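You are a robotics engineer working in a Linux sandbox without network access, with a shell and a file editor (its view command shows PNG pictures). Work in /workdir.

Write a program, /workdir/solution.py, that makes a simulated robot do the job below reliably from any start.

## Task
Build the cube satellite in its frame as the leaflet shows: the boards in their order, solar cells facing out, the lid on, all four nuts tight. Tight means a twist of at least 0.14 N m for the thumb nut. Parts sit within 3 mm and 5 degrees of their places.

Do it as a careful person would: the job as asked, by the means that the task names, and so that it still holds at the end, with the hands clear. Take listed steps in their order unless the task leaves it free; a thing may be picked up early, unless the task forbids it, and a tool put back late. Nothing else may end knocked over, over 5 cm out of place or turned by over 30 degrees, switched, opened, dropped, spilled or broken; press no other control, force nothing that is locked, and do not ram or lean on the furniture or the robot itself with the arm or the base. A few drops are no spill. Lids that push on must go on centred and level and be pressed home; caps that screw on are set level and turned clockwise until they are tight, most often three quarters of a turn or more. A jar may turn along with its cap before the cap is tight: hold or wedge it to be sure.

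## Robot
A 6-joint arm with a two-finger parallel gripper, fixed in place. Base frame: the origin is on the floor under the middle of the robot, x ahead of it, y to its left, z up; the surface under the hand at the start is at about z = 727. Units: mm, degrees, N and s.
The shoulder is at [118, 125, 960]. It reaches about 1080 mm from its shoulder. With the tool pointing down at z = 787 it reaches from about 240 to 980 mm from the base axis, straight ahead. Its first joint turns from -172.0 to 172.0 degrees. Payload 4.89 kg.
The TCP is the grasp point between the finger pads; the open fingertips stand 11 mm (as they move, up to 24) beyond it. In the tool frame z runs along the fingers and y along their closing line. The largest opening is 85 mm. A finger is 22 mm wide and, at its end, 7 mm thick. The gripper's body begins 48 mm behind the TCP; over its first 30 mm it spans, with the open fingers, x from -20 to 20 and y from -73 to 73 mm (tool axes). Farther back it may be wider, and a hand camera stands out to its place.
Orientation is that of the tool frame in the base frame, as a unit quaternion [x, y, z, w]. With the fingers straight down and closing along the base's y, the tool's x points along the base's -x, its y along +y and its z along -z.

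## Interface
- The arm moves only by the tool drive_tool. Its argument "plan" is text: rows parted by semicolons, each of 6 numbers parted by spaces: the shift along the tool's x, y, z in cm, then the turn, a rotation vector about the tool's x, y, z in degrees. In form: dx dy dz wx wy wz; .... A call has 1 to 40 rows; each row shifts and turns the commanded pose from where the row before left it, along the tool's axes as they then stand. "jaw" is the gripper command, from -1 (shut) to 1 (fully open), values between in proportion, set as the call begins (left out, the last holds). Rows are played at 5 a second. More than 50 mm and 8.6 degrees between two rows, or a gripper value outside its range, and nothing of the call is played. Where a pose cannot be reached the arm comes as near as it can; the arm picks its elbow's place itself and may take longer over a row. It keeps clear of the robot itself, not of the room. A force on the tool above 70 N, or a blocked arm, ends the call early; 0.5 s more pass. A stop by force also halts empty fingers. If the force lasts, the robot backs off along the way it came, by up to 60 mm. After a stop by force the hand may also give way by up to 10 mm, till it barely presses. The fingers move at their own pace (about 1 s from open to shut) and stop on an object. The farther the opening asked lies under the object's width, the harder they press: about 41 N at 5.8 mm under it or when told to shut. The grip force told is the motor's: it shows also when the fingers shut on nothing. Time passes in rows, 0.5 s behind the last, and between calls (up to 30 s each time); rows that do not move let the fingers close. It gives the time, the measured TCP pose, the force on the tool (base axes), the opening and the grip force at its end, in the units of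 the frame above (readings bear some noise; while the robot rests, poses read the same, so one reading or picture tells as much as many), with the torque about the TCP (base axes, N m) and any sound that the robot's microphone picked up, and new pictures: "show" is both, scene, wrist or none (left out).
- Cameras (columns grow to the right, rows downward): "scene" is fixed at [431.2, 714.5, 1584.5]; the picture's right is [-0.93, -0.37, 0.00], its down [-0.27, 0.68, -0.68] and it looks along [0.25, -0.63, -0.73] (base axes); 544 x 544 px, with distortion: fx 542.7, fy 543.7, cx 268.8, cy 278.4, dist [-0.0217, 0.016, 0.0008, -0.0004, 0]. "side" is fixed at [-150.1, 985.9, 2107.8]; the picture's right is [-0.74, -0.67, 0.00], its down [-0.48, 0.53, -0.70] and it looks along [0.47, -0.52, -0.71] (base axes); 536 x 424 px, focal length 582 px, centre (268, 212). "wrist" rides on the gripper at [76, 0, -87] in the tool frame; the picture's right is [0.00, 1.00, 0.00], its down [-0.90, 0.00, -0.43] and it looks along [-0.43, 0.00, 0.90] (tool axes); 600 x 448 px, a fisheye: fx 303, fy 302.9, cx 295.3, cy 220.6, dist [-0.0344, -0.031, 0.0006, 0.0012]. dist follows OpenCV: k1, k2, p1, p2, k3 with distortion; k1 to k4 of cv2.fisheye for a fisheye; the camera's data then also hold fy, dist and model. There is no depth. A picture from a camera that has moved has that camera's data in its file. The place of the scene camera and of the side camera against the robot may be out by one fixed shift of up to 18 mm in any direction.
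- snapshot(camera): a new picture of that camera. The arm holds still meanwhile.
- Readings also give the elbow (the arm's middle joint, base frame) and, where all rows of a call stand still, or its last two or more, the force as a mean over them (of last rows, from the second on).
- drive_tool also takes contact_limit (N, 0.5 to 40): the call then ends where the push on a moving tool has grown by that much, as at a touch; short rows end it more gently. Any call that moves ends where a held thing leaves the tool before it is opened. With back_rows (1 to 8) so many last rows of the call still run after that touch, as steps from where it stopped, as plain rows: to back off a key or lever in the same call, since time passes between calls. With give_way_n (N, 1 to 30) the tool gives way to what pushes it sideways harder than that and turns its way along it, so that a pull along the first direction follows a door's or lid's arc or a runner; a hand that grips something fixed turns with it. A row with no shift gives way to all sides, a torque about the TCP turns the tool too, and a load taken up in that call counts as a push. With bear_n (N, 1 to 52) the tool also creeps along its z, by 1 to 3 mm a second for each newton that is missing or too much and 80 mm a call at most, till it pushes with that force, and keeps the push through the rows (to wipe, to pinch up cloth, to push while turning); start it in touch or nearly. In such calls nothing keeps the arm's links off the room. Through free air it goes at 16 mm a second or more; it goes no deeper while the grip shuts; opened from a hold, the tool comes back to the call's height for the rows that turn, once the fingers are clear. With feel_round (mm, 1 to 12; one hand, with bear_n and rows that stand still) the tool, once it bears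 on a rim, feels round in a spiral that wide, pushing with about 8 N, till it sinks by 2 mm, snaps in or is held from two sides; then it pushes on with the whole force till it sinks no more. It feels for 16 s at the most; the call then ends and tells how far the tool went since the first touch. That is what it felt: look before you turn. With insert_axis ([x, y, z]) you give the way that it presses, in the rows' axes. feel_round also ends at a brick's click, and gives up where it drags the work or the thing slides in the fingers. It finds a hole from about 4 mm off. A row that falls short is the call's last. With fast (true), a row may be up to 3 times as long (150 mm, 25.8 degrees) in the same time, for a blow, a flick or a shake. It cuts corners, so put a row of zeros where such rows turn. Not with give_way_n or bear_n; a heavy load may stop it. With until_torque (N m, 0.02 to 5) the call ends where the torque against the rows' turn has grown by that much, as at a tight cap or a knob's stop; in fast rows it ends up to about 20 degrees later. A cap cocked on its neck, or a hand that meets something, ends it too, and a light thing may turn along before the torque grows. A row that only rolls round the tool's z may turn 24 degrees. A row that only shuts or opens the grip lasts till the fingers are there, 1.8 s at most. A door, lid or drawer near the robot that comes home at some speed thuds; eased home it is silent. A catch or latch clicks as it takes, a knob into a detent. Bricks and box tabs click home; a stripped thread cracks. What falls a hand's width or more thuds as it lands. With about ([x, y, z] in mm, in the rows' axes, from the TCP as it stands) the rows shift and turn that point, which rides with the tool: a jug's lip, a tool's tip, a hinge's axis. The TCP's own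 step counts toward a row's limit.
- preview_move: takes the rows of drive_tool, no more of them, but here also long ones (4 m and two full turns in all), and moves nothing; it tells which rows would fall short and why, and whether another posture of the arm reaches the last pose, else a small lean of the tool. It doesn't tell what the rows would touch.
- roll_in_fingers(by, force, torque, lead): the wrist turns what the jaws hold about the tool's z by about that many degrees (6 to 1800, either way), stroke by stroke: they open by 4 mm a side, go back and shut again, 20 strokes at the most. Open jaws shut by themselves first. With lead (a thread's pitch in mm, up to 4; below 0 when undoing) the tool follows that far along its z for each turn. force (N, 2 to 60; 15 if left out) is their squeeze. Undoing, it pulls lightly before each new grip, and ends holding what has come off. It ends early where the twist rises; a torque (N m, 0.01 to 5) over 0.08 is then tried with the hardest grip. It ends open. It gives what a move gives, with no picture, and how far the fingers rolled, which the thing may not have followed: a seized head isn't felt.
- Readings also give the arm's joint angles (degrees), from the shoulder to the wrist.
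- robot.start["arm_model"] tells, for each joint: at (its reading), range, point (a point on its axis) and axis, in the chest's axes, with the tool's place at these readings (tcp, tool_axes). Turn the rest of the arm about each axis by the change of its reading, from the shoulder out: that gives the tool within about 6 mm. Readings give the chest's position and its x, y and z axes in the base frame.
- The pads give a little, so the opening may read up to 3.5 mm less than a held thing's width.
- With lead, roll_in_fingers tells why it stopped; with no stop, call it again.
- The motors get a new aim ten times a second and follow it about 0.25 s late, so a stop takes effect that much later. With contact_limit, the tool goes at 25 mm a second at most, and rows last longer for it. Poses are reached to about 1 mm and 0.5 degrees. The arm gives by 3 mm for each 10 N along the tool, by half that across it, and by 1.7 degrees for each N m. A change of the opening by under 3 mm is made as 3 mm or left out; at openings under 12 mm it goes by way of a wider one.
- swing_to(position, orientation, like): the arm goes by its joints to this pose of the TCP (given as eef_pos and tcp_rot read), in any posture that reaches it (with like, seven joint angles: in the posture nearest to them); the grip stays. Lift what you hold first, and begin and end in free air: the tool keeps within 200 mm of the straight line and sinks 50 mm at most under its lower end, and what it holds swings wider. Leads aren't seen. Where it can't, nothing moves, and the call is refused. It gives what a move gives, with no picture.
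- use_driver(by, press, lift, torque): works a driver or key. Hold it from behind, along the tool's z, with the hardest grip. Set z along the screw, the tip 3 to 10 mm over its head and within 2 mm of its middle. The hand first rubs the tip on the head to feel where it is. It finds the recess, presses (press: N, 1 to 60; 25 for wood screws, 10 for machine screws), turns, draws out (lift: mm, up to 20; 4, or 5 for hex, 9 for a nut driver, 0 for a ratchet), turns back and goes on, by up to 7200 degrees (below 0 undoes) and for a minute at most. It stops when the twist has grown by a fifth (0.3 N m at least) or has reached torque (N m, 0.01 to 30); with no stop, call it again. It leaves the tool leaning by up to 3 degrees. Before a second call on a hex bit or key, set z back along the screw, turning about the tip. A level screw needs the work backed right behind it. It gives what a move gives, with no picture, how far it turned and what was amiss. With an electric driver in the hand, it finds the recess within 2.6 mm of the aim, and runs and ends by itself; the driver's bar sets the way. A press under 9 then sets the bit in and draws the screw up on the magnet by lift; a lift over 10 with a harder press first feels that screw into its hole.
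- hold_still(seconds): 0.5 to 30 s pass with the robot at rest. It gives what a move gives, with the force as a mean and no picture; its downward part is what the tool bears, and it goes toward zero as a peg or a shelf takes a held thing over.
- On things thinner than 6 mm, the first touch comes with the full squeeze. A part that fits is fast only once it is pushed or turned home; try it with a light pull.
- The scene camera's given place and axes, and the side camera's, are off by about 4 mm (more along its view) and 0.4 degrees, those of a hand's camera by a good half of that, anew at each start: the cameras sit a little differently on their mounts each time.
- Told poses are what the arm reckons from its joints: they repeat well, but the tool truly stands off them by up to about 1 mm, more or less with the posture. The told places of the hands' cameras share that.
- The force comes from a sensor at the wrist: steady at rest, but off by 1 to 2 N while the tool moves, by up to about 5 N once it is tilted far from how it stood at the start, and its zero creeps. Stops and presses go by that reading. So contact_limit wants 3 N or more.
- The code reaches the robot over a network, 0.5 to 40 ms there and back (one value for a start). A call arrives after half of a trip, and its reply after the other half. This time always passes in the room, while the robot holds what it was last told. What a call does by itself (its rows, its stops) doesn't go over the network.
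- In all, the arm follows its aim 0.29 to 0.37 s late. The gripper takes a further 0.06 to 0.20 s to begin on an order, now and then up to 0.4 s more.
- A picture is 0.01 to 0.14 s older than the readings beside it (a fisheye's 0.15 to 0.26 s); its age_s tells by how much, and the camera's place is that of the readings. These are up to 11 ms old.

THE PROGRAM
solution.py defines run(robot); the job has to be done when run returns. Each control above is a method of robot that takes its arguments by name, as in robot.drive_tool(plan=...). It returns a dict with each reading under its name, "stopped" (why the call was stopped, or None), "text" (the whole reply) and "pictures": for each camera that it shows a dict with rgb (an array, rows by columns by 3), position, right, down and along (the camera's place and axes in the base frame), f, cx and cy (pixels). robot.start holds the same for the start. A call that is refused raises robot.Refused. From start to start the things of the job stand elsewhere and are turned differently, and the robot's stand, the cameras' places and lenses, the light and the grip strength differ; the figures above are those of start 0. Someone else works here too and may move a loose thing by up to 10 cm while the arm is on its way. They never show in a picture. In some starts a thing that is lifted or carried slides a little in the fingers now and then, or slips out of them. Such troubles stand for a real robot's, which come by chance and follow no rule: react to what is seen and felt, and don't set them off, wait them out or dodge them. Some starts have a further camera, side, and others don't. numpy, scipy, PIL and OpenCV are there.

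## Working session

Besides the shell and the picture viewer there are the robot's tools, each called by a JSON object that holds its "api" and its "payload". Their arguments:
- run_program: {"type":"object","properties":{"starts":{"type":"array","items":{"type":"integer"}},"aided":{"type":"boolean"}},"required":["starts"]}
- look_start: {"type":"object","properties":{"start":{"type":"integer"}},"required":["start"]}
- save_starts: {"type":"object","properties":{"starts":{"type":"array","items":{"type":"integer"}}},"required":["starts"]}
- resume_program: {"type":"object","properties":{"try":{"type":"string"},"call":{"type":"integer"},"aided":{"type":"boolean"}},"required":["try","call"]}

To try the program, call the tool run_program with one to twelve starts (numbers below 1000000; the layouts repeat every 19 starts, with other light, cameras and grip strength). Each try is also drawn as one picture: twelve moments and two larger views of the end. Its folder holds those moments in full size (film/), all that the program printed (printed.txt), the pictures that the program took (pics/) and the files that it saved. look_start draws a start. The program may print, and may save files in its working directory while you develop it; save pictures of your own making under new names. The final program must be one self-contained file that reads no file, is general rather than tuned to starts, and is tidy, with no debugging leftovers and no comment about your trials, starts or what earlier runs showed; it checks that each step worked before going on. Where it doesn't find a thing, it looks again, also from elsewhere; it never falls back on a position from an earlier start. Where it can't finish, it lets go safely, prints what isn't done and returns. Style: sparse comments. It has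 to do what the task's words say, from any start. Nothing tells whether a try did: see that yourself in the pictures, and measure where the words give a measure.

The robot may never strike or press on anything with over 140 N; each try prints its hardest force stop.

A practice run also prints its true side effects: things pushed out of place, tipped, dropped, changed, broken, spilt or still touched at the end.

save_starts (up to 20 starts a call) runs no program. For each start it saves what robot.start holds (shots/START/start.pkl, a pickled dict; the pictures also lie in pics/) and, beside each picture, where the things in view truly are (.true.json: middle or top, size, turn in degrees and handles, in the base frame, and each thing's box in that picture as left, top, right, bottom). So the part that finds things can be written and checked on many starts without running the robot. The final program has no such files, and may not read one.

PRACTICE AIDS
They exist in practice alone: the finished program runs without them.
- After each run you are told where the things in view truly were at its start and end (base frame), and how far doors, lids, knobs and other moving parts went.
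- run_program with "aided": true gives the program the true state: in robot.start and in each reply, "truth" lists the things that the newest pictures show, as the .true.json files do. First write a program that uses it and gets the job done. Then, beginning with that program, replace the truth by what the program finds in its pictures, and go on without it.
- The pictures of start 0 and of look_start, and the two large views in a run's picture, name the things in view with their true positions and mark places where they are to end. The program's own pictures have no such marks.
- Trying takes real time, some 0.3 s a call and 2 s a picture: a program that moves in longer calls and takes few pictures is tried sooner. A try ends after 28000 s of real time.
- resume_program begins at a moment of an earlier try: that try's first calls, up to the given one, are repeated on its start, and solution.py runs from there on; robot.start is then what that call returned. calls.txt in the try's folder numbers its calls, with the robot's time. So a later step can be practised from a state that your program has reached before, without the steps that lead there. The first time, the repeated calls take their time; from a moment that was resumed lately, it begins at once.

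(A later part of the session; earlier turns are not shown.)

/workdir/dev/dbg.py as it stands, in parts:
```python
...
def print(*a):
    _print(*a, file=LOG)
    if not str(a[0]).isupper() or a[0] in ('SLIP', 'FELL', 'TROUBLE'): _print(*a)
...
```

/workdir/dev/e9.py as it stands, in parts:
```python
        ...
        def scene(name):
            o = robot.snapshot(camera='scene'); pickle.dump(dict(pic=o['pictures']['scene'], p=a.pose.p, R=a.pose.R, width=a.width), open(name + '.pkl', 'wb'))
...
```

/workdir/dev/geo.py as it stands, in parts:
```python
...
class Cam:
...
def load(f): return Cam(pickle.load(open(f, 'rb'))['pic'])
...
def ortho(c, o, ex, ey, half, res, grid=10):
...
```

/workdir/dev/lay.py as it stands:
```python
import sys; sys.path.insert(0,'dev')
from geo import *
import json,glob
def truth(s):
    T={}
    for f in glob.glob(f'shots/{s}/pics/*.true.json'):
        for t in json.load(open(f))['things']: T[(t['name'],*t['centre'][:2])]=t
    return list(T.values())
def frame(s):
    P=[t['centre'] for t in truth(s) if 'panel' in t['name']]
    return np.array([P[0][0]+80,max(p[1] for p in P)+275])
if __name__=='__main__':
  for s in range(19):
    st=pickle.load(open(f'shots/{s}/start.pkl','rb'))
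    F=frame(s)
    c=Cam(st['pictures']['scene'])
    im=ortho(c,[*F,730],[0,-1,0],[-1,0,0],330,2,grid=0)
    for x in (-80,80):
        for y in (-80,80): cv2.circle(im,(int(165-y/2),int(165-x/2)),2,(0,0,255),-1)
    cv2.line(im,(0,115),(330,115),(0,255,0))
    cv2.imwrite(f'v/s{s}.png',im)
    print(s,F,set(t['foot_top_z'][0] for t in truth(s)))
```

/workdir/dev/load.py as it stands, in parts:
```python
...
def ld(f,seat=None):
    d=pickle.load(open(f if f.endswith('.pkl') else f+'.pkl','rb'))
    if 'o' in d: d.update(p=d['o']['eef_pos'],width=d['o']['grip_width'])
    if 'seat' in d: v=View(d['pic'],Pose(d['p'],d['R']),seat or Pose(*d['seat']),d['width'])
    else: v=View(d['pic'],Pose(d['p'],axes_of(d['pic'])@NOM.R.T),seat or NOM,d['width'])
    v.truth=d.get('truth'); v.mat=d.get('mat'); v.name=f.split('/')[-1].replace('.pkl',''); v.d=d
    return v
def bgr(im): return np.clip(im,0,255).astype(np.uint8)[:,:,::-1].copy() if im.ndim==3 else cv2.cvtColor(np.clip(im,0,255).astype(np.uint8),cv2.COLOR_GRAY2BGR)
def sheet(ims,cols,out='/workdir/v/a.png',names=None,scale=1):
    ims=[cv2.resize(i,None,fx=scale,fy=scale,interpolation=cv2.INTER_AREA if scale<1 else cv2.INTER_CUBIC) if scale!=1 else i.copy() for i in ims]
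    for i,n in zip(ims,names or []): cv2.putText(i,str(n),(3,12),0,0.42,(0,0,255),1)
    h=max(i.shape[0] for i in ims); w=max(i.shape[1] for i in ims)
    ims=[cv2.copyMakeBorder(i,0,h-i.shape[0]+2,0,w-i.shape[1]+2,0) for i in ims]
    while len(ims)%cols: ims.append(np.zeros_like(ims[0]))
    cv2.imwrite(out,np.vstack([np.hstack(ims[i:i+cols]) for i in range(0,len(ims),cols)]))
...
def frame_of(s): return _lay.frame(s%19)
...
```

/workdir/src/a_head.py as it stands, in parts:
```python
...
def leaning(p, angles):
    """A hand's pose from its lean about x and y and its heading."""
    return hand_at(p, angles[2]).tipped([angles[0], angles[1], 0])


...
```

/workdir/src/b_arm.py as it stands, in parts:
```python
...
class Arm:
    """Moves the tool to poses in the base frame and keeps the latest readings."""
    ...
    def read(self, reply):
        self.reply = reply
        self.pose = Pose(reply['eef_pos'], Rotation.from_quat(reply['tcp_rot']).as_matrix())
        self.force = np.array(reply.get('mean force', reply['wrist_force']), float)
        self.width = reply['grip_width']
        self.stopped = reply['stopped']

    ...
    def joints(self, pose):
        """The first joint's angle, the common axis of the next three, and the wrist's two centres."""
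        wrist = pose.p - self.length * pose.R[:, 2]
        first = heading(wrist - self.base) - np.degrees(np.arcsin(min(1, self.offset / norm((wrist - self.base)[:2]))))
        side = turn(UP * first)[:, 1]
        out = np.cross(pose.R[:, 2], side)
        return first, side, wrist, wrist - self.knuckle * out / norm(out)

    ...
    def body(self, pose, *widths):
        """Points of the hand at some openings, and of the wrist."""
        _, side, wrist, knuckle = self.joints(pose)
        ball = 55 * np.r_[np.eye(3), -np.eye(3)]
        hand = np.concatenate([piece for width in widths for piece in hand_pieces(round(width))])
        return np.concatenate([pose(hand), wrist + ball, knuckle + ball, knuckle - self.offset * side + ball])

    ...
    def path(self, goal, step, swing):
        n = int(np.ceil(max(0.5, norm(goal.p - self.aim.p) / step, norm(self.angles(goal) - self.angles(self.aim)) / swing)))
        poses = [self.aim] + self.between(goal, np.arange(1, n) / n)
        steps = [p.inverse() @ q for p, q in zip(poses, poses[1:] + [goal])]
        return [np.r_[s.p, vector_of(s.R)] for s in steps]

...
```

```bash
cd /workdir && for s in 0 2 3 7; do echo == $s; grep -E '^(Trouble|STRAYS|EXAMINE|GRIP|DRAG|EDGE|GAP|TIGHT|FOUND)' runs/029_start$s/log.txt | cut -c1-220 | grep -B3 -A6 Trouble; done; echo; grep -n -B12 -A25 'slipped' runs/029_start9/log.txt | cut -c1-260
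```

```text
== 0
GAP solar panel -0.32
FOUND lid [-204.8 -108.7    2. ] 0 -33
GRIP None [ 0.  0. 30.] 180
Trouble: a part slipped out of the fingers.
STRAYS lid [(np.float64(0.44), array([-205., -109.,    3.])), (np.float64(0.22), array([-364.,   78.,   67.])), (np.float64(0.35), array([ 116., -155.,   98.])), (np.float64(0.13), array([ 13., -94., 173.]))]
EXAMINE lid 0.59 [-206. -110.    3.] 2
FOUND lid [-204.7 -108.4    2.3] 0 -33
GRIP None [ 0.  0. 30.] 180
GAP lid -0.02
FOUND thumb nut [-179.4  140.    11. ] 0 0
== 2
GAP thumb nut -0.43
FOUND thumb nut [-122.4  211.9   11. ] 0 0
GRIP None [ 0.  0. 34.] 180
Trouble: a part slipped out of the fingers.
STRAYS thumb nut [(np.float64(0.58), array([-123.,  212.,   10.])), (np.float64(0.43), array([-56., -35.,  19.])), (np.float64(0.33), array([ 22.,  40., 135.])), (np.float64(0.43), array([-59.,  -6.,  16.])), (np.float64
EXAMINE thumb nut 0.76 [-123.  213.   10.] 1
FOUND thumb nut [-122.1  212.5   11.2] 0 -20
GRIP None [ 0.  0. 34.] 180
TIGHT 0.19 90 True 0.09
TIGHT 0.19 19 False -0.01
GAP thumb nut -0.33
FOUND thumb nut [-245.  -105.2   11. ] 0 0
GRIP None [ 0.  0. 34.] 180
Trouble: the thumb nut is no longer where it was.
STRAYS thumb nut [(np.float64(0.68), array([-249., -170.,   11.])), (np.float64(0.37), array([-51., -31.,  24.])), (np.float64(0.3), array([ 25.,  20., 133.])), (np.float64(0.35), array([ 35., -49.,  91.])), (np.float64(
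EXAMINE thumb nut 0.71 [-249. -168.    8.] 90
FOUND thumb nut [-249.2 -167.5    8.2] 90 0
GRIP 90 [-20.   0.  15.] 174
EXAMINE thumb nut 0.71 [-251. -180.    8.] 89
FOUND thumb nut [-250.7 -180.3    8.1] 90 4
== 3
GAP solar panel -0.49
FOUND lid [-201.1 -126.7    2. ] 0 83
GRIP None [ 0.  0. 30.] 180
Trouble: a part slipped out of the fingers.
STRAYS lid [(np.float64(0.79), array([-200., -127.,    2.])), (np.float64(0.22), array([-362.,   69.,   62.]))]
EXAMINE lid 0.82 [-200. -128.    3.] 0
FOUND lid [-199.9 -127.2    2.4] 0 83
GRIP None [ 0.  0. 30.] 180
GAP lid -0.39
FOUND thumb nut [-151.3  222.9   11. ] 0 0
== 7
GAP thumb nut 0.18
FOUND thumb nut [-136.2 -175.4   11. ] 0 0
GRIP None [ 0.  0. 34.] 180
Trouble: a part slipped out of the fingers.
STRAYS thumb nut [(np.float64(0.49), array([-46., -96.,  21.])), (np.float64(0.32), array([ 129., -202.,   22.])), (np.float64(0.32), array([-32., -27., 142.])), (np.float64(0.35), array([ 121., -285.,   26.])), (np.floa
EXAMINE thumb nut 0.65 [-46. -97.  10.] 3
FOUND thumb nut [-45.7 -95.7  11.5] 0 11
GRIP None [ 0.  0. 34.] 180
TIGHT 0.19 9 False -0.14
GAP thumb nut 0.28

254-351.2 fit>take>find>glance>look_from>travel>drive p [ 685.9 -271.6  862.5] a [ -0.2  -0.  -89.8] F [-0.3  0.6  0. ] M [-0.07, -0.03, 0.02] w 85.1 g 0.0 
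255-352.2 fit>take>find>glance>look_from>look>look>drive p [ 685.8 -271.7  862.4] a [ -0.2  -0.  -89.8] F [-0.4  0.5  0.2] M [-0.09, -0.04, 0.02] w 85.1 g 0.0 
256-   PIC 030_glance
257-FOUND solar panel [ -80.2 -416.5   49.6] 90 0
258-GRIP None [ 0.  0. 78.] 180
259-355.5 fit>take>pick>travel>drive p [ 684.8 -297.1  864.1] a [-0.2 -0.2  0.1] F [-0.3  0.5 -0.2] M [-0.06, -0.01, 0.0] w 23.6 g 0.1 
260-356.3 fit>take>pick>travel>drive p [ 685.1 -297.   855.8] a [-0.2 -0.2 -0. ] F [-0.1  0.3  0.4] M [-0.05, 0.0, 0.01] w 23.6 g 0.0 
261-357.4 fit>take>pick>settle>drive p [ 685.2 -297.1  855.9] a [0.2 0.2 0.5] F [-0.3  0.5  0.4] M [-0.06, -0.03, 0.01] w 23.6 g 0.0 
262-360.5 fit>take>pick>lower>drive p [ 685.6 -296.6  810.7] a [0.2 0.2 0.5] F [ 0.1  1.  -0.1] M [-0.15, 0.01, 0.02] w 23.6 g 0.0 
263-361.7 fit>take>pick>grip>drive p [ 685.7 -295.8  810.7] a [0.5 0.2 0.5] F [0.4 2.4 0.1] M [0.06, 0.13, -0.06] w 3.2 g 25.1 
264-362.9 fit>enter>carry>travel>rise>drive p [ 685.2 -296.7  837.1] a [0.2 0.2 0.5] F [-0.3 -0.3 -0.5] M [-0.01, -0.06, -0.01] w 3.2 g 24.6 
265-364.4 fit>enter>carry>travel>drive p [ 693.2 -206.4  866.8] a [-0.2 -0.2 19.7] F [-0.2  0.5  0.5] M [-0.05, -0.03, 0.01] w 0.0 g 23.9 stopped in row 5: the held thing left the tool; the commanded pose is now the measured one
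266:Trouble: a part slipped out of the fingers.
267-365.9 recover>let_go>grip>drive p [ 692.7 -206.5  866.7] a [-0.1 -0.1 19.7] F [-0.8  0.6 -0.1] M [-0.07, -0.13, 0.01] w 23.9 g 0.1 
268-367.4 recover>let_go>drive p [ 692.2 -206.8  911.6] a [-0.2 -0.2 19.7] F [0.  0.8 0.1] M [-0.11, 0.01, 0.0] w 23.9 g 0.0 
269-368.4 recover>search>rise>drive p [ 692.2 -206.7  967.6] a [-0.2 -0.2 19.7] F [-0.5  0.4  0.3] M [-0.06, -0.06, 0.01] w 23.9 g 0.0 
270-371.5 recover>search>look_round>look_from>travel>drive p [ 708.6 -260.9  959.1] a [ 14.7   3.9 105.3] F [-0.7  0.7 -0.6] M [-0.09, -0.09, 0.01] w 85.1 g 0.0 
271-372.5 recover>search>look_round>look_from>look>look>drive p [ 708.7 -260.9  959.1] a [ 14.6   3.8 105.2] F [-0.6  0.7 -0.6] M [-0.08, -0.09, 0.01] w 85.1 g 0.1 
272-   PIC 031_search_round
273-375.7 recover>search>look_round>look_from>travel>drive p [ 637.7 -221.8  959.8] a [  3.8 -14.4  15.2] F [-0.3  0.2  0.7] M [-0.02, -0.02, -0.03] w 85.1 g 0.1 
274-376.7 recover>search>look_round>look_from>look>look>drive p [ 637.8 -221.7  959.6] a [  3.9 -14.4  15.4] F [-0.3  0.   0.5] M [0.04, -0.03, 0.0] w 85.1 g 0.1 
275-   PIC 032_search_round
276-379.9 recover>search>look_round>look_from>travel>drive p [ 678.4 -150.9  960. ] a [-14.6  -3.9 -74.5] F [0.3 0.5 0.5] M [-0.03, 0.03, -0.02] w 85.1 g 0.1 
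277-380.9 recover>search>look_round>look_from>look>look>drive p [ 678.  -151.2  959.8] a [-14.5  -3.9 -74.4] F [-0.4  0.2  0.1] M [-0.01, -0.02, -0.01] w 85.1 g 0.1 
278-   PIC 033_search_round
279-384.1 recover>search>look_round>look_from>travel>drive p [ 748.4 -191.2  960.1] a [  -4.3   14.5 -164.7] F [-0.3  0.8 -0.4] M [-0.12, 0.0, 0.07] w 85.1 g 0.0 
280-385.2 recover>search>look_round>look_from>look>look>drive p [ 748.5 -191.1  960. ] a [  -4.3   14.5 -164.7] F [-0.3  0.9 -0.4] M [-0.12, -0.01, 0.08] w 85.1 g 0.0 
281-   PIC 034_search_round
282-STRAYS solar panel [(np.float64(0.49), array([  7., -50.,  69.])), (np.float64(0.47), array([-231., -485.,   35.])), (np.float64(0.56), array([ 127., -488.,   34.])), (np.float64(0.44), array([ 182., -207.,   43.])), (np.float64(0.43), array([-366., -375.,
283-394.9 fit>take>find>examine>look_round>look_from>travel>drive p [ 898.2 -350.8  858.2] a [  -9.3    3.  -168.4] F [-0.8  0.6 -0.3] M [-0.08, -0.09, 0.05] w 85.1 g 0.1 
284-395.9 fit>take>find>examine>look_round>look_from>look>look>drive p [ 898.3 -350.9  858.9] a [  -9.4    2.8 -168.4] F [-0.4  0.6 -0. ] M [-0.06, -0.06, 0.03] w 85.1 g 0.0 
285-   PIC 035_examine_round
286-399.1 fit>take>find>examine>look_round>look_from>travel>drive p [ 887.6 -342.2  857.6] a [-14.6  -3.4 -77. ] F [ 0.3  0.3 -0.1] M [-0.03, 0.05, -0.01] w 85.1 g 0.0 
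287-400.1 fit>take>find>examine>look_round>look_from>look>look>drive p [ 887.7 -342.2  857.5] a [-14.5  -3.4 -77.1] F [0.2 0.4 0.1] M [0.01, 0.07, -0.02] w 85.1 g 0.1 
288-   PIC 036_examine_round
289-403.3 fit>take>find>examine>look_round>look_from>travel>drive p [ 867.9 -373.6  857.6] a [  3.4 -14.5  12.9] F [-0.1 -0.2  0.3] M [0.04, -0.02, 0.0] w 85.1 g 0.0 
290-404.4 fit>take>find>examine>look_round>look_from>look>look>drive p [ 868.1 -373.4  857.3] a [  3.3 -14.4  12.7] F [-0.2 -0.1  0.2] M [0.02, -0.05, -0.02] w 85.1 g 0.0 
291-   PIC 037_examine_round
```

View /workdir/runs/029_start9/film.png

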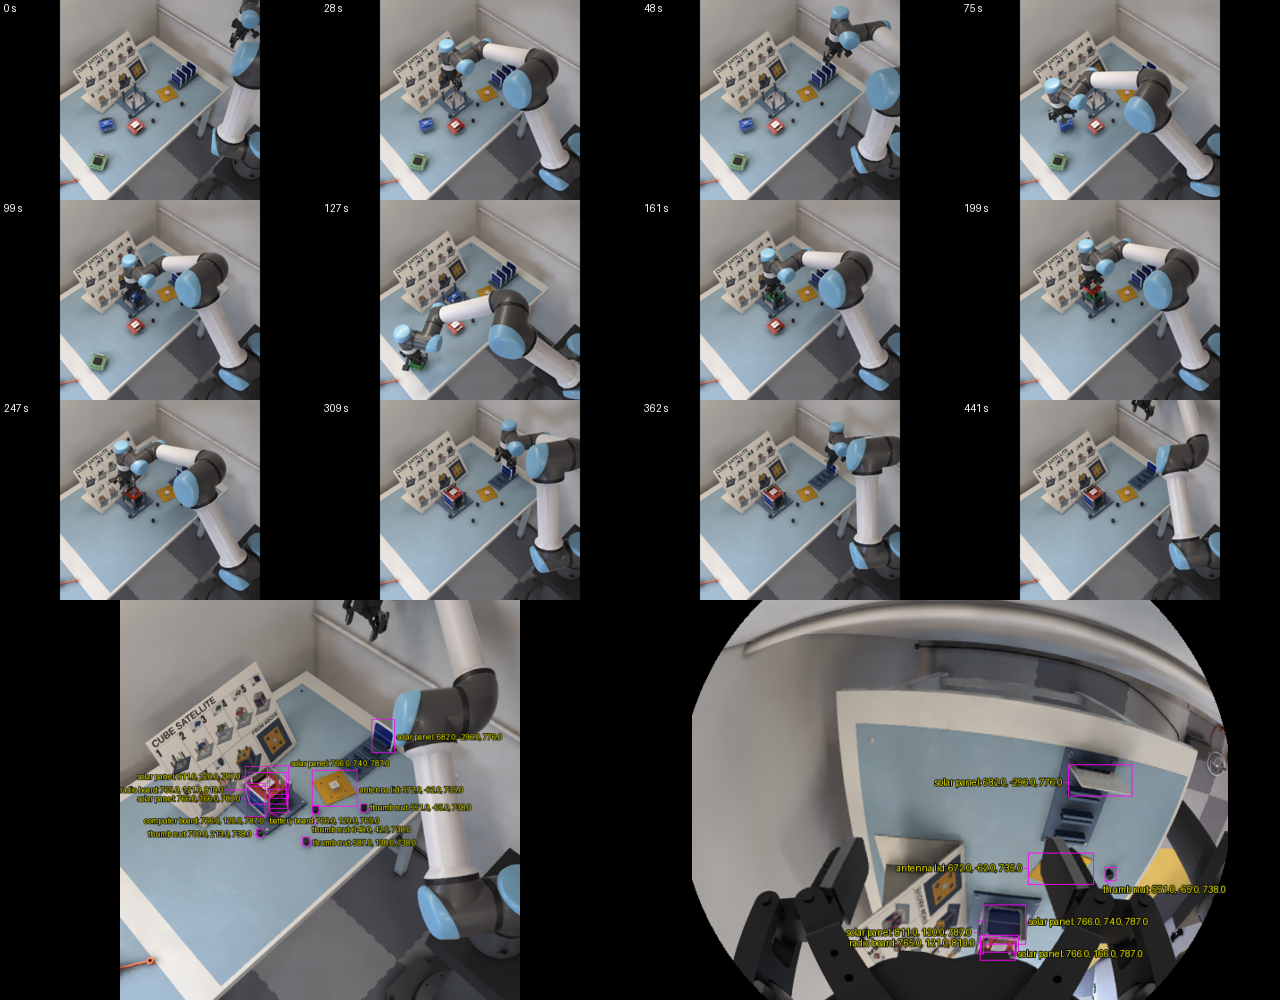

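```bash
cd /workdir && sed -n '282,330p' runs/029_start9/log.txt | cut -c1-330
```

```text
STRAYS solar panel [(np.float64(0.49), array([  7., -50.,  69.])), (np.float64(0.47), array([-231., -485.,   35.])), (np.float64(0.56), array([ 127., -488.,   34.])), (np.float64(0.44), array([ 182., -207.,   43.])), (np.float64(0.43), array([-366., -375.,   42.])), (np.float64(0.26), array([-138., -277.,  196.]))]
394.9 fit>take>find>examine>look_round>look_from>travel>drive p [ 898.2 -350.8  858.2] a [  -9.3    3.  -168.4] F [-0.8  0.6 -0.3] M [-0.08, -0.09, 0.05] w 85.1 g 0.1 
395.9 fit>take>find>examine>look_round>look_from>look>look>drive p [ 898.3 -350.9  858.9] a [  -9.4    2.8 -168.4] F [-0.4  0.6 -0. ] M [-0.06, -0.06, 0.03] w 85.1 g 0.0 
   PIC 035_examine_round
399.1 fit>take>find>examine>look_round>look_from>travel>drive p [ 887.6 -342.2  857.6] a [-14.6  -3.4 -77. ] F [ 0.3  0.3 -0.1] M [-0.03, 0.05, -0.01] w 85.1 g 0.0 
400.1 fit>take>find>examine>look_round>look_from>look>look>drive p [ 887.7 -342.2  857.5] a [-14.5  -3.4 -77.1] F [0.2 0.4 0.1] M [0.01, 0.07, -0.02] w 85.1 g 0.1 
   PIC 036_examine_round
403.3 fit>take>find>examine>look_round>look_from>travel>drive p [ 867.9 -373.6  857.6] a [  3.4 -14.5  12.9] F [-0.1 -0.2  0.3] M [0.04, -0.02, 0.0] w 85.1 g 0.0 
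404.4 fit>take>find>examine>look_round>look_from>look>look>drive p [ 868.1 -373.4  857.3] a [  3.3 -14.4  12.7] F [-0.2 -0.1  0.2] M [0.02, -0.05, -0.02] w 85.1 g 0.0 
   PIC 037_examine_round
406.9 fit>take>find>examine>look_round>look_from>travel>drive p [ 874.4 -362.1  857.9] a [  5.  -11.2  43.3] F [-0.8  0.1 -0.1] M [0.0, -0.12, -0.03] w 85.1 g 0.2 stopped in row 6: the arm was blocked (forearm on something outside); the commanded pose i
Trouble: the arm was stopped on its way.
407.8 recover>let_go>grip>drive p [ 874.5 -362.   857.9] a [  5.  -11.2  43.3] F [-0.7  0.3  0.2] M [-0.04, -0.12, -0.02] w 85.1 g 0.2 
409.1 recover>let_go>drive p [ 865.5 -365.4  902. ] a [  4.9 -11.4  43.2] F [ 0.1 -0.2  0.1] M [0.03, 0.01, 0.0] w 85.1 g 0.1 
410.7 fit>take>find>examine>look_round>look_from>travel>drive p [ 873.3 -368.4  890.5] a [ 5.8 -9.5 62.3] F [-0.7  0.2  0.3] M [-0.03, -0.1, -0.01] w 85.1 g 0.1 stopped in row 5: the arm was blocked (forearm on something outside); the commanded pose i
Trouble: the arm was stopped on its way.
411.6 recover>let_go>grip>drive p [ 872.8 -368.2  890. ] a [ 5.9 -9.5 62.3] F [-0.4  0.   0.3] M [0.0, -0.06, -0.01] w 85.1 g 0.2 
413.1 recover>let_go>drive p [ 866.8 -368.2  929.9] a [ 6.1 -9.2 62.5] F [-0.4  0.2  0. ] M [-0.03, -0.07, -0.02] w 85.1 g 0.1 
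415.1 fit>take>find>examine>look_round>look_from>travel>drive p [ 868.4 -357.5  929.9] a [ 6.  -9.1 65.4] F [-0.3 -0.4  0.3] M [0.06, -0.05, 0.0] w 85.1 g 0.0 stopped in row 3: the arm was blocked (forearm on something outside); the commanded pose i
Trouble: the arm was stopped on its way.
416.0 recover>let_go>grip>drive p [ 868.4 -357.4  929.9] a [ 6.1 -9.2 65.5] F [-0.2 -0.7  0.4] M [0.08, -0.06, 0.01] w 85.1 g 0.1 
417.4 recover>let_go>drive p [ 861.  -362.1  974.2] a [ 6.1 -9.2 65.5] F [ 0.1  0.  -0.4] M [0.01, 0.0, -0.01] w 85.1 g 0.0 
419.7 fit>take>find>examine>look_round>look_from>travel>drive p [ 869.4 -353.2  943.1] a [ 6.7 -8.2 76.9] F [-0.8  0.5  0. ] M [-0.08, -0.12, -0.01] w 85.1 g 0.0 stopped in row 4: the arm was blocked (forearm on something outside); the commanded pose i
Trouble: the arm was stopped on its way.
420.6 recover>let_go>grip>drive p [ 869.4 -353.1  943.1] a [ 6.7 -8.1 76.9] F [-0.4  0.7  0.3] M [-0.1, -0.08, -0.02] w 85.1 g 0.0 
421.8 recover>let_go>drive p [ 862.9 -358.3  987.8] a [ 6.7 -8.2 76.9] F [-0.4  0.8  0.6] M [-0.12, -0.03, -0.04] w 85.1 g 0.1 
423.2 fit>take>find>examine>look_round>look_from>travel>drive p [ 869.6 -362.2  953.8] a [ 7.  -7.2 84.4] F [-0.2  0.5 -0.2] M [-0.07, -0.02, -0.02] w 85.1 g 0.0 stopped in row 3: the arm was blocked; the commanded pose is now the measured one
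Trouble: the arm was stopped on its way.
424.1 recover>let_go>grip>drive p [ 869.7 -362.3  953.9] a [ 7.  -7.2 84.4] F [-0.   0.7  0.1] M [-0.09, 0.02, 0.0] w 85.1 g 0.1 
425.3 recover>let_go>drive p [ 868.  -363.1  972. ] a [ 6.9 -7.3 84.2] F [-0.4 -0.9 -0.6] M [0.11, -0.07, 0.0] w 85.1 g 0.1 stopped in row 4: the arm was blocked; the commanded pose is now the measured one
426.5 fit>take>find>examine>look_round>look_from>travel>drive p [ 871.  -362.4  964.2] a [ 7.  -7.4 86.7] F [-0.3  0.6  0. ] M [-0.1, -0.04, -0.01] w 85.1 g 0.1 stopped in row 3: the arm was blocked; the commanded pose is now the measured one
Trouble: the arm was stopped on its way.
427.4 recover>let_go>grip>drive p [ 871.  -362.5  964.3] a [ 7.  -7.4 86.7] F [-0.2  0.3  0.2] M [-0.02, -0.05, 0.0] w 85.1 g 0.1 
428.5 recover>let_go>drive p [ 869.2 -362.9  980.3] a [ 6.9 -7.3 86.7] F [-0.7  1.   0.3] M [-0.15, -0.09, -0.03] w 85.1 g 0.0 stopped in row 3: the arm was blocked; the commanded pose is now the measured one
430.5 fit>take>find>examine>look_round>look_from>travel>drive p [ 873.1 -350.6  967.4] a [ 6.9 -7.3 89.4] F [ 0.1 -0.1  0. ] M [0.0, 0.0, 0.01] w 85.1 g 0.0 stopped in row 3: the arm was blocked; the commanded pose is now the measured one
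Trouble: the arm was stopped on its way.
431.4 recover>let_go>grip>drive p [ 873.1 -350.5  967.1] a [ 6.9 -7.3 89.4] F [-0.2  0.2  0.1] M [-0.1, 0.01, 0.0] w 85.1 g 0.1 
432.7 recover>let_go>drive p [ 867.5 -356.  1011.7] a [ 6.9 -7.5 89.4] F [-0.6  0.9  0.2] M [-0.13, -0.08, -0.04] w 85.1 g 0.1 
434.0 fit>take>find>examine>look_round>look_from>travel>drive p [ 871.  -360.4  979.6] a [ 7.4 -6.7 92.5] F [-0.4  1.   0.5] M [-0.14, -0.05, 0.0] w 85.1 g 0.1 stopped in row 3: the arm was blocked; the commanded pose is now the measured one
Trouble: the arm was stopped on its way.
434.9 recover>let_go>grip>drive p [ 871.  -360.3  979.6] a [ 7.4 -6.7 92.5] F [-0.5  0.7  0.4] M [-0.13, -0.1, -0.02] w 85.1 g 0.1 
436.3 recover>let_go>drive p [ 865.1 -365.9 1023.9] a [ 6.3 -7.9 92.8] F [-0.2 -0.2  0.1] M [0.02, -0.02, 0.0] w 85.1 g 0.0 
438.4 fit>take>find>examine>look_round>look_from>travel>drive p [ 867.8 -354.3 1009. ] a [ 6.6 -7.6 93.9] F [-0.6  0.3  0.2] M [-0.05, -0.08, -0.01] w 85.1 g 0.0 stopped in row 3: the arm was blocked; the commanded pose is now the measured one
Trouble: the arm was stopped on its way.
Stopped: a step went wrong too often. Not done: front panel, lid, nut 1, nut 2, nut 3, nut 4.
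439.2 let_go>grip>drive p [ 867.8 -354.2 1008.8] a [ 6.6 -7.6 94. ] F [-0.1  0.2  0.3] M [-0.06, -0.01, 0.0] w 85.1 g 0.0 
440.5 let_go>drive p [ 861.7 -358.3 1053.4] a [ 5.3 -8.9 94. ] F [-0.1  0.3  0. ] M [-0.03, -0.02, -0.02] w 85.1 g 0.1 
```

```bash
cd /workdir && python3 -c "
exec(open('dev/load.py').read())
vs=[ld(f) for f in sorted(glob.glob('runs/029_start9/03[1-9]*.pkl'))][:8]
sheet([bgr(v.rgb) for v in vs],4,names=[v.name for v in vs],scale=0.7)
"
```

```text
Traceback (most recent call last):
  File "<string>", line 2, in <module>
    exec(open('dev/load.py').read())
    ~~~~^^^^^^^^^^^^^^^^^^^^^^^^^^^^
  File "<string>", line 21, in <module>
ModuleNotFoundError: No module named 'lay'
```

View /workdir/v/a.png

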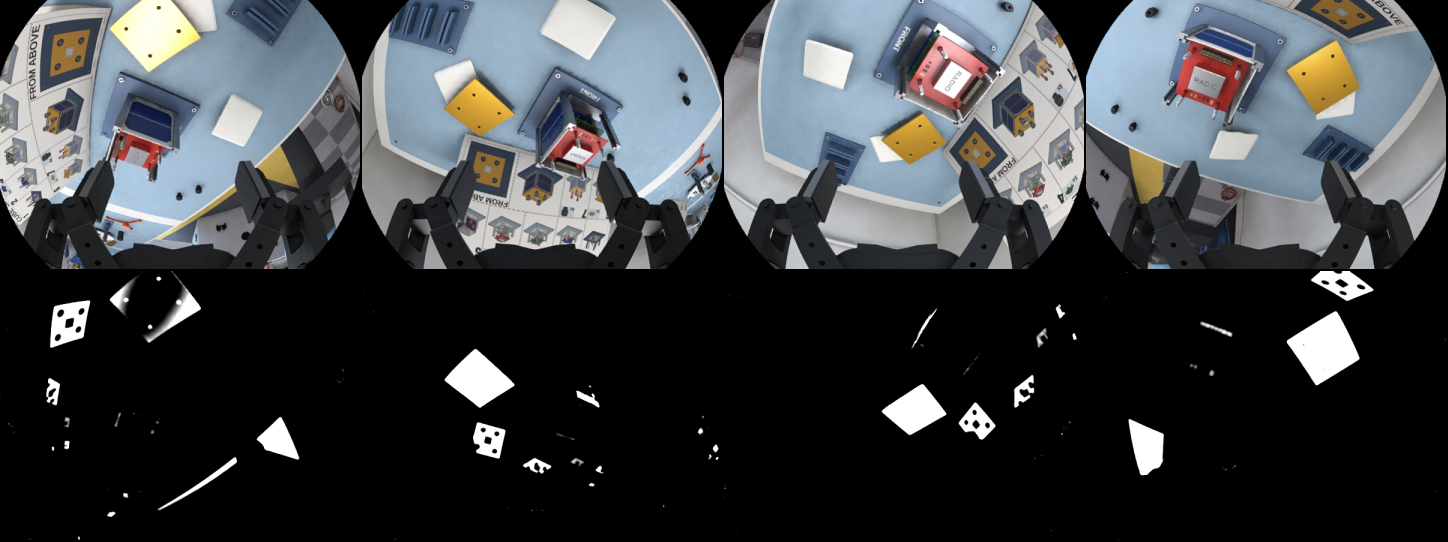

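```bash
cd /workdir/dev && python3 -c "
from load import *
vs=[ld(f) for f in sorted(glob.glob('../runs/029_start9/03[1-9]*.pkl'))][:8]
sheet([bgr(v.rgb) for v in vs],4,names=[v.name for v in vs],scale=0.7)
"; cat lay.py | head -40; sed -n 1,40p ../runs/029_start9/calls.txt | cut -c1-150 | tail -3; grep -n 'blocked' ../runs/029_start9/calls.txt | head -3 | cut -c1-600
```

```text
import sys; sys.path.insert(0,'dev')
from geo import *
import json,glob
def truth(s):
    T={}
    for f in glob.glob(f'shots/{s}/pics/*.true.json'):
        for t in json.load(open(f))['things']: T[(t['name'],*t['centre'][:2])]=t
    return list(T.values())
def frame(s):
    P=[t['centre'] for t in truth(s) if 'panel' in t['name']]
    return np.array([P[0][0]+80,max(p[1] for p in P)+275])
if __name__=='__main__':
  for s in range(19):
    st=pickle.load(open(f'shots/{s}/start.pkl','rb'))
    F=frame(s)
    c=Cam(st['pictures']['scene'])
    im=ortho(c,[*F,730],[0,-1,0],[-1,0,0],330,2,grid=0)
    for x in (-80,80):
        for y in (-80,80): cv2.circle(im,(int(165-y/2),int(165-x/2)),2,(0,0,255),-1)
    cv2.line(im,(0,115),(330,115),(0,255,0))
    cv2.imwrite(f'v/s{s}.png',im)
    print(s,F,set(t['foot_top_z'][0] for t in truth(s)))
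38 73.6 s drive_tool
39 75.1 s drive_tool
40 78.2 s drive_tool
```

View /workdir/v/a.png

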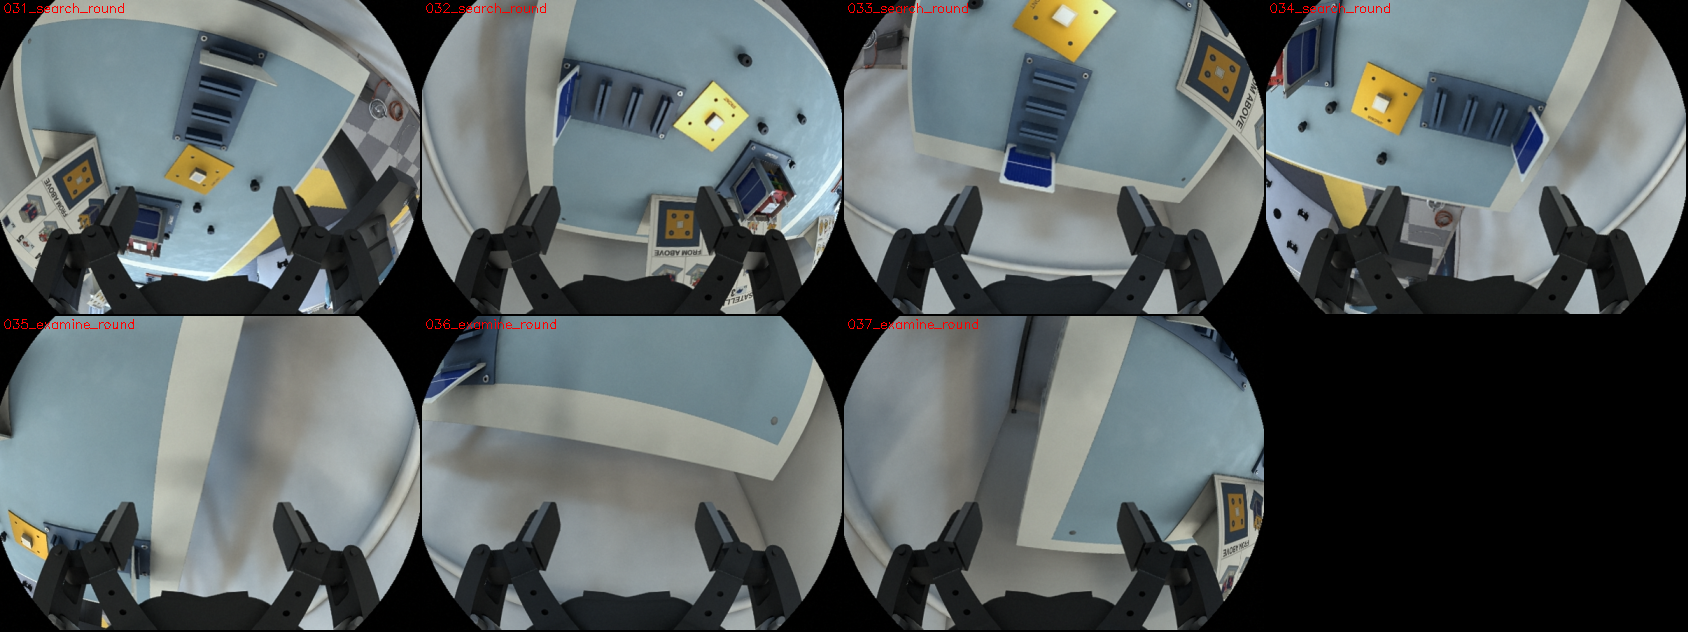

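```bash
cd /workdir && python3 -c "
import cv2,numpy as np,glob
ims=[]
for s in range(19):
    f=sorted(glob.glob(f'shots/{s}/pics/*scene.png'))[0]
    im=cv2.resize(cv2.imread(f),(340,340),interpolation=cv2.INTER_AREA); cv2.putText(im,str(s),(3,16),0,0.6,(0,0,255),2); ims.append(im)
ims.append(ims[0]*0)
cv2.imwrite('v/a.png',np.vstack([np.hstack(ims[i:i+5]) for i in range(0,20,5)]))
"; cd /workdir; python3 -c "
import sys; sys.path.insert(0,'dev')
from load import *
for s in range(19): print(s, frame_of(s))
"
```

```text
0 [815.  70.]
1 [865. -30.]
2 [815. -30.]
3 [865.  70.]
4 [815.  20.]
5 [765. -30.]
6 [915. -80.]
7 [865. -80.]
8 [765. 120.]
9 [765. 120.]
10 [865.  20.]
11 [865. -30.]
12 [765. -30.]
13 [815.  20.]
14 [865. -30.]
15 [915.  70.]
16 [815.  70.]
17 [915. -30.]
18 [915.  20.]
```

View /workdir/v/a.png

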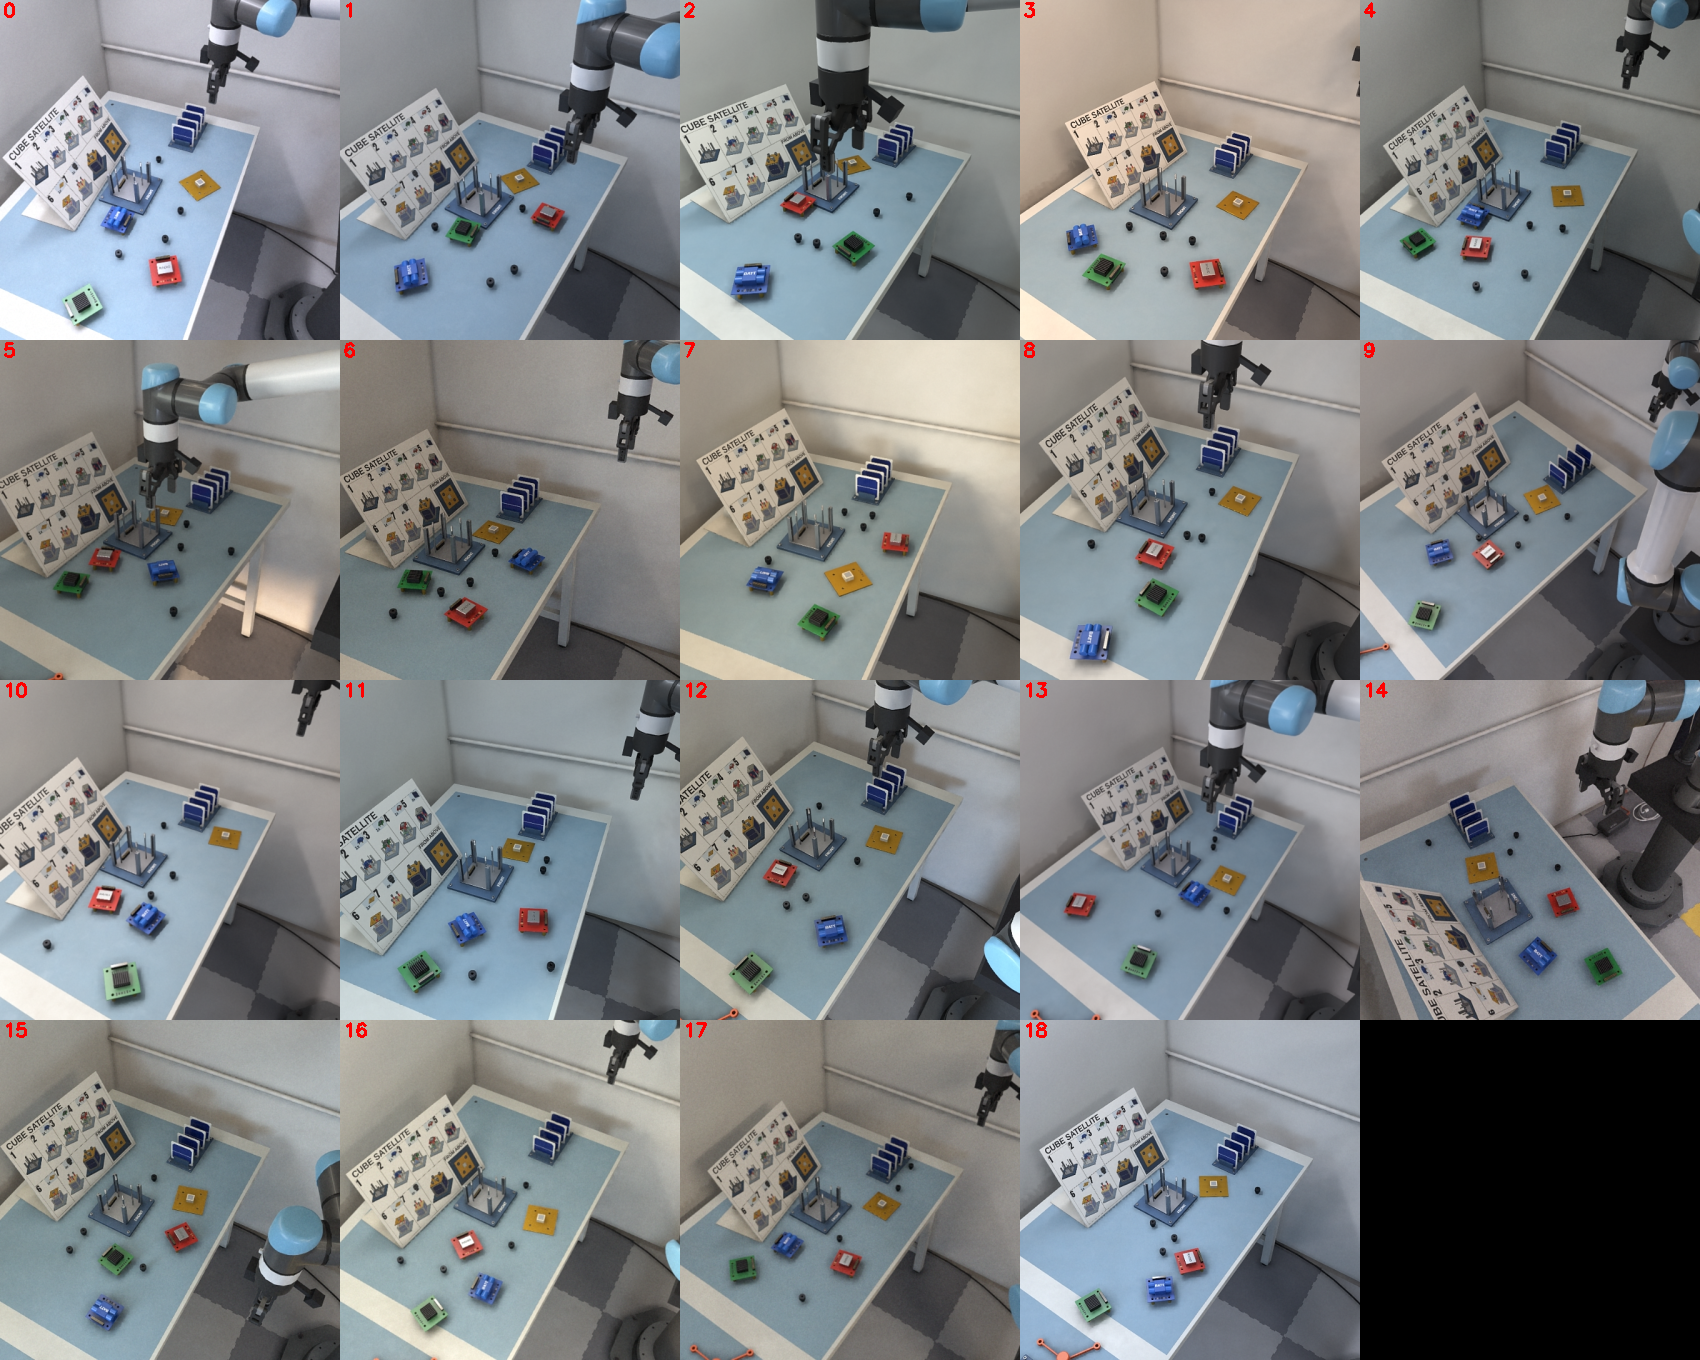

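```bash
cd /workdir && cat > dev/w1.py <<'E'
import sys; sys.path.insert(0,'dev')
from load import *
import geo
st=pickle.load(open('shots/9/start.pkl','rb'))
class R: start=st
arm=Arm(R)
print(arm.offset, arm.length, arm.knuckle, arm.links, arm.base)
F=np.r_[frame_of(9),727]
for p,a in [([874.4,-362.1,857.9],[5,-11.2,43.3]),([873.3,-368.4,890.5],[5.8,-9.5,62.3]),([868.4,-357.5,929.9],[6,-9.1,65.4]),([869.4,-353.2,943.1],[6.7,-8.2,76.9]),([869.6,-362.2,953.8],[7,-7.2,84.4]),([868,-363.1,972],[6.9,-7.3,84.2]),([867.8,-354.3,1009],[6.6,-7.6,93.9]),
  ([867.9,-373.6,857.6],[3.4,-14.5,12.9]),([685.7,-295.8,810.7],[0,0,0])]:
    pose=leaning(p,a); first,side,wrist,kn=arm.joints(pose)
    print(round(first),(wrist-F).round(),(kn-arm.offset*side-F).round(),(arm.body(pose,85)-F).min(0).round())
ims=[]
for s in (5,9,7,14):
    st=pickle.load(open(f'shots/{s}/start.pkl','rb')); F=frame_of(s)
    c=geo.Cam(st['pictures']['scene'])
    im=geo.ortho(c,[F[0]-300,F[1]-500,0],[0,-1,0],[-1,0,0],800,4,grid=0)
    for k in range(0,400,25): cv2.line(im,(k,0),(k,399),(0,255,0) if k!=200 else (0,0,255))
    ims.append(im)
sheet(ims,4)
E
python3 dev/w1.py; sed -n 1,40p dev/geo.py
```

```text
133.96199999999996 242.05577347870056 100.01011999999996 816.9279641965086 [ 60.   -0.2 959.9]
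-35 [  62. -503.  367.] [ -96. -554.  356.] [-151. -609.  114.]
-36 [  68. -513.  401.] [ -91. -563.  393.] [-146. -618.  146.]
-35 [  65. -503.  441.] [ -94. -554.  434.] [-149. -609.  185.]
-35 [  70. -501.  454.] [ -89. -553.  449.] [-144. -608.  198.]
-36 [  74. -512.  465.] [ -85. -563.  462.] [-140. -618.  209.]
-36 [  72. -512.  483.] [ -87. -563.  480.] [-142. -618.  227.]
-35 [  71. -502.  520.] [ -88. -554.  516.] [-143. -609.  263.]
-37 [  42. -508.  365.] [-117. -557.  348.] [-172. -612.  117.]
-36 [ -79. -416.  326.] [-239. -464.  326.] [-294. -519.   73.]
import numpy as np, cv2, pickle
class Cam:
    def __init__(s, pic):
        s.rgb = pic['rgb']; s.p = np.array(pic['position'], float)
        s.R = np.array([pic['right'], pic['down'], pic['along']], float)
        s.fx = pic['f']; s.fy = pic.get('fy', pic['f']); s.cx = pic['cx']; s.cy = pic['cy']
        s.d = np.array(pic.get('dist', [0] * 5), float); s.fish = pic.get('model') == 'fisheye'
    def proj(s, P):
        q = (np.asarray(P, float) - s.p) @ s.R.T
        x, y, z = q[..., 0], q[..., 1], q[..., 2]
        if s.fish:
            r = np.hypot(x, y) + 1e-9; t = np.arctan2(r, z); t2 = t * t; k = s.d
            g = t * (1 + t2 * (k[0] + t2 * (k[1] + t2 * (k[2] + t2 * k[3])))) / r
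            u, v = x * g, y * g
        else:
            x, y = x / z, y / z; r2 = x * x + y * y; k = s.d
            g = 1 + r2 * (k[0] + r2 * (k[1] + r2 * k[4]))
            u = x * g + 2 * k[2] * x * y + k[3] * (r2 + 2 * x * x); v = y * g + k[2] * (r2 + 2 * y * y) + 2 * k[3] * x * y
        return np.stack([u * s.fx + s.cx, v * s.fy + s.cy], -1)
    def ray(s, uv):
        uv = np.asarray(uv, float); K = np.array([[s.fx, 0, s.cx], [0, s.fy, s.cy], [0, 0, 1]])
        f = cv2.fisheye.undistortPoints if s.fish else cv2.undistortPoints
        n = f(uv.reshape(-1, 1, 2), K, s.d).reshape(-1, 2)
        d = np.c_[n, np.ones(len(n))] @ s.R
        d /= np.linalg.norm(d, axis=1)[:, None]
        return d.reshape(uv.shape[:-1] + (3,))
    def hit(s, uv, z):
        d = s.ray(uv); return s.p + d * ((z - s.p[2]) / d[..., 2])[..., None]
def load(f): return Cam(pickle.load(open(f, 'rb'))['pic'])
def tri(cams, uvs):
    A = np.zeros((3, 3)); b = np.zeros(3)
    for c, uv in zip(cams, uvs):
        d = c.ray(uv); M = np.eye(3) - np.outer(d, d); A += M; b += M @ c.p
    P = np.linalg.solve(A, b)
    return P, [np.round(c.proj(P) - uv, 1) for c, uv in zip(cams, uvs)]
def ortho(c, o, ex, ey, half, res, grid=10):
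    n = int(half / res); t = np.arange(-n, n + 1) * res
    P = np.array(o, float) + t[None, :, None] * np.array(ex, float) + t[:, None, None] * np.array(ey, float)
    uv = c.proj(P).astype(np.float32)
    im = cv2.remap(c.rgb, uv[..., 0], uv[..., 1], cv2.INTER_CUBIC)[:, :, ::-1].copy()
```

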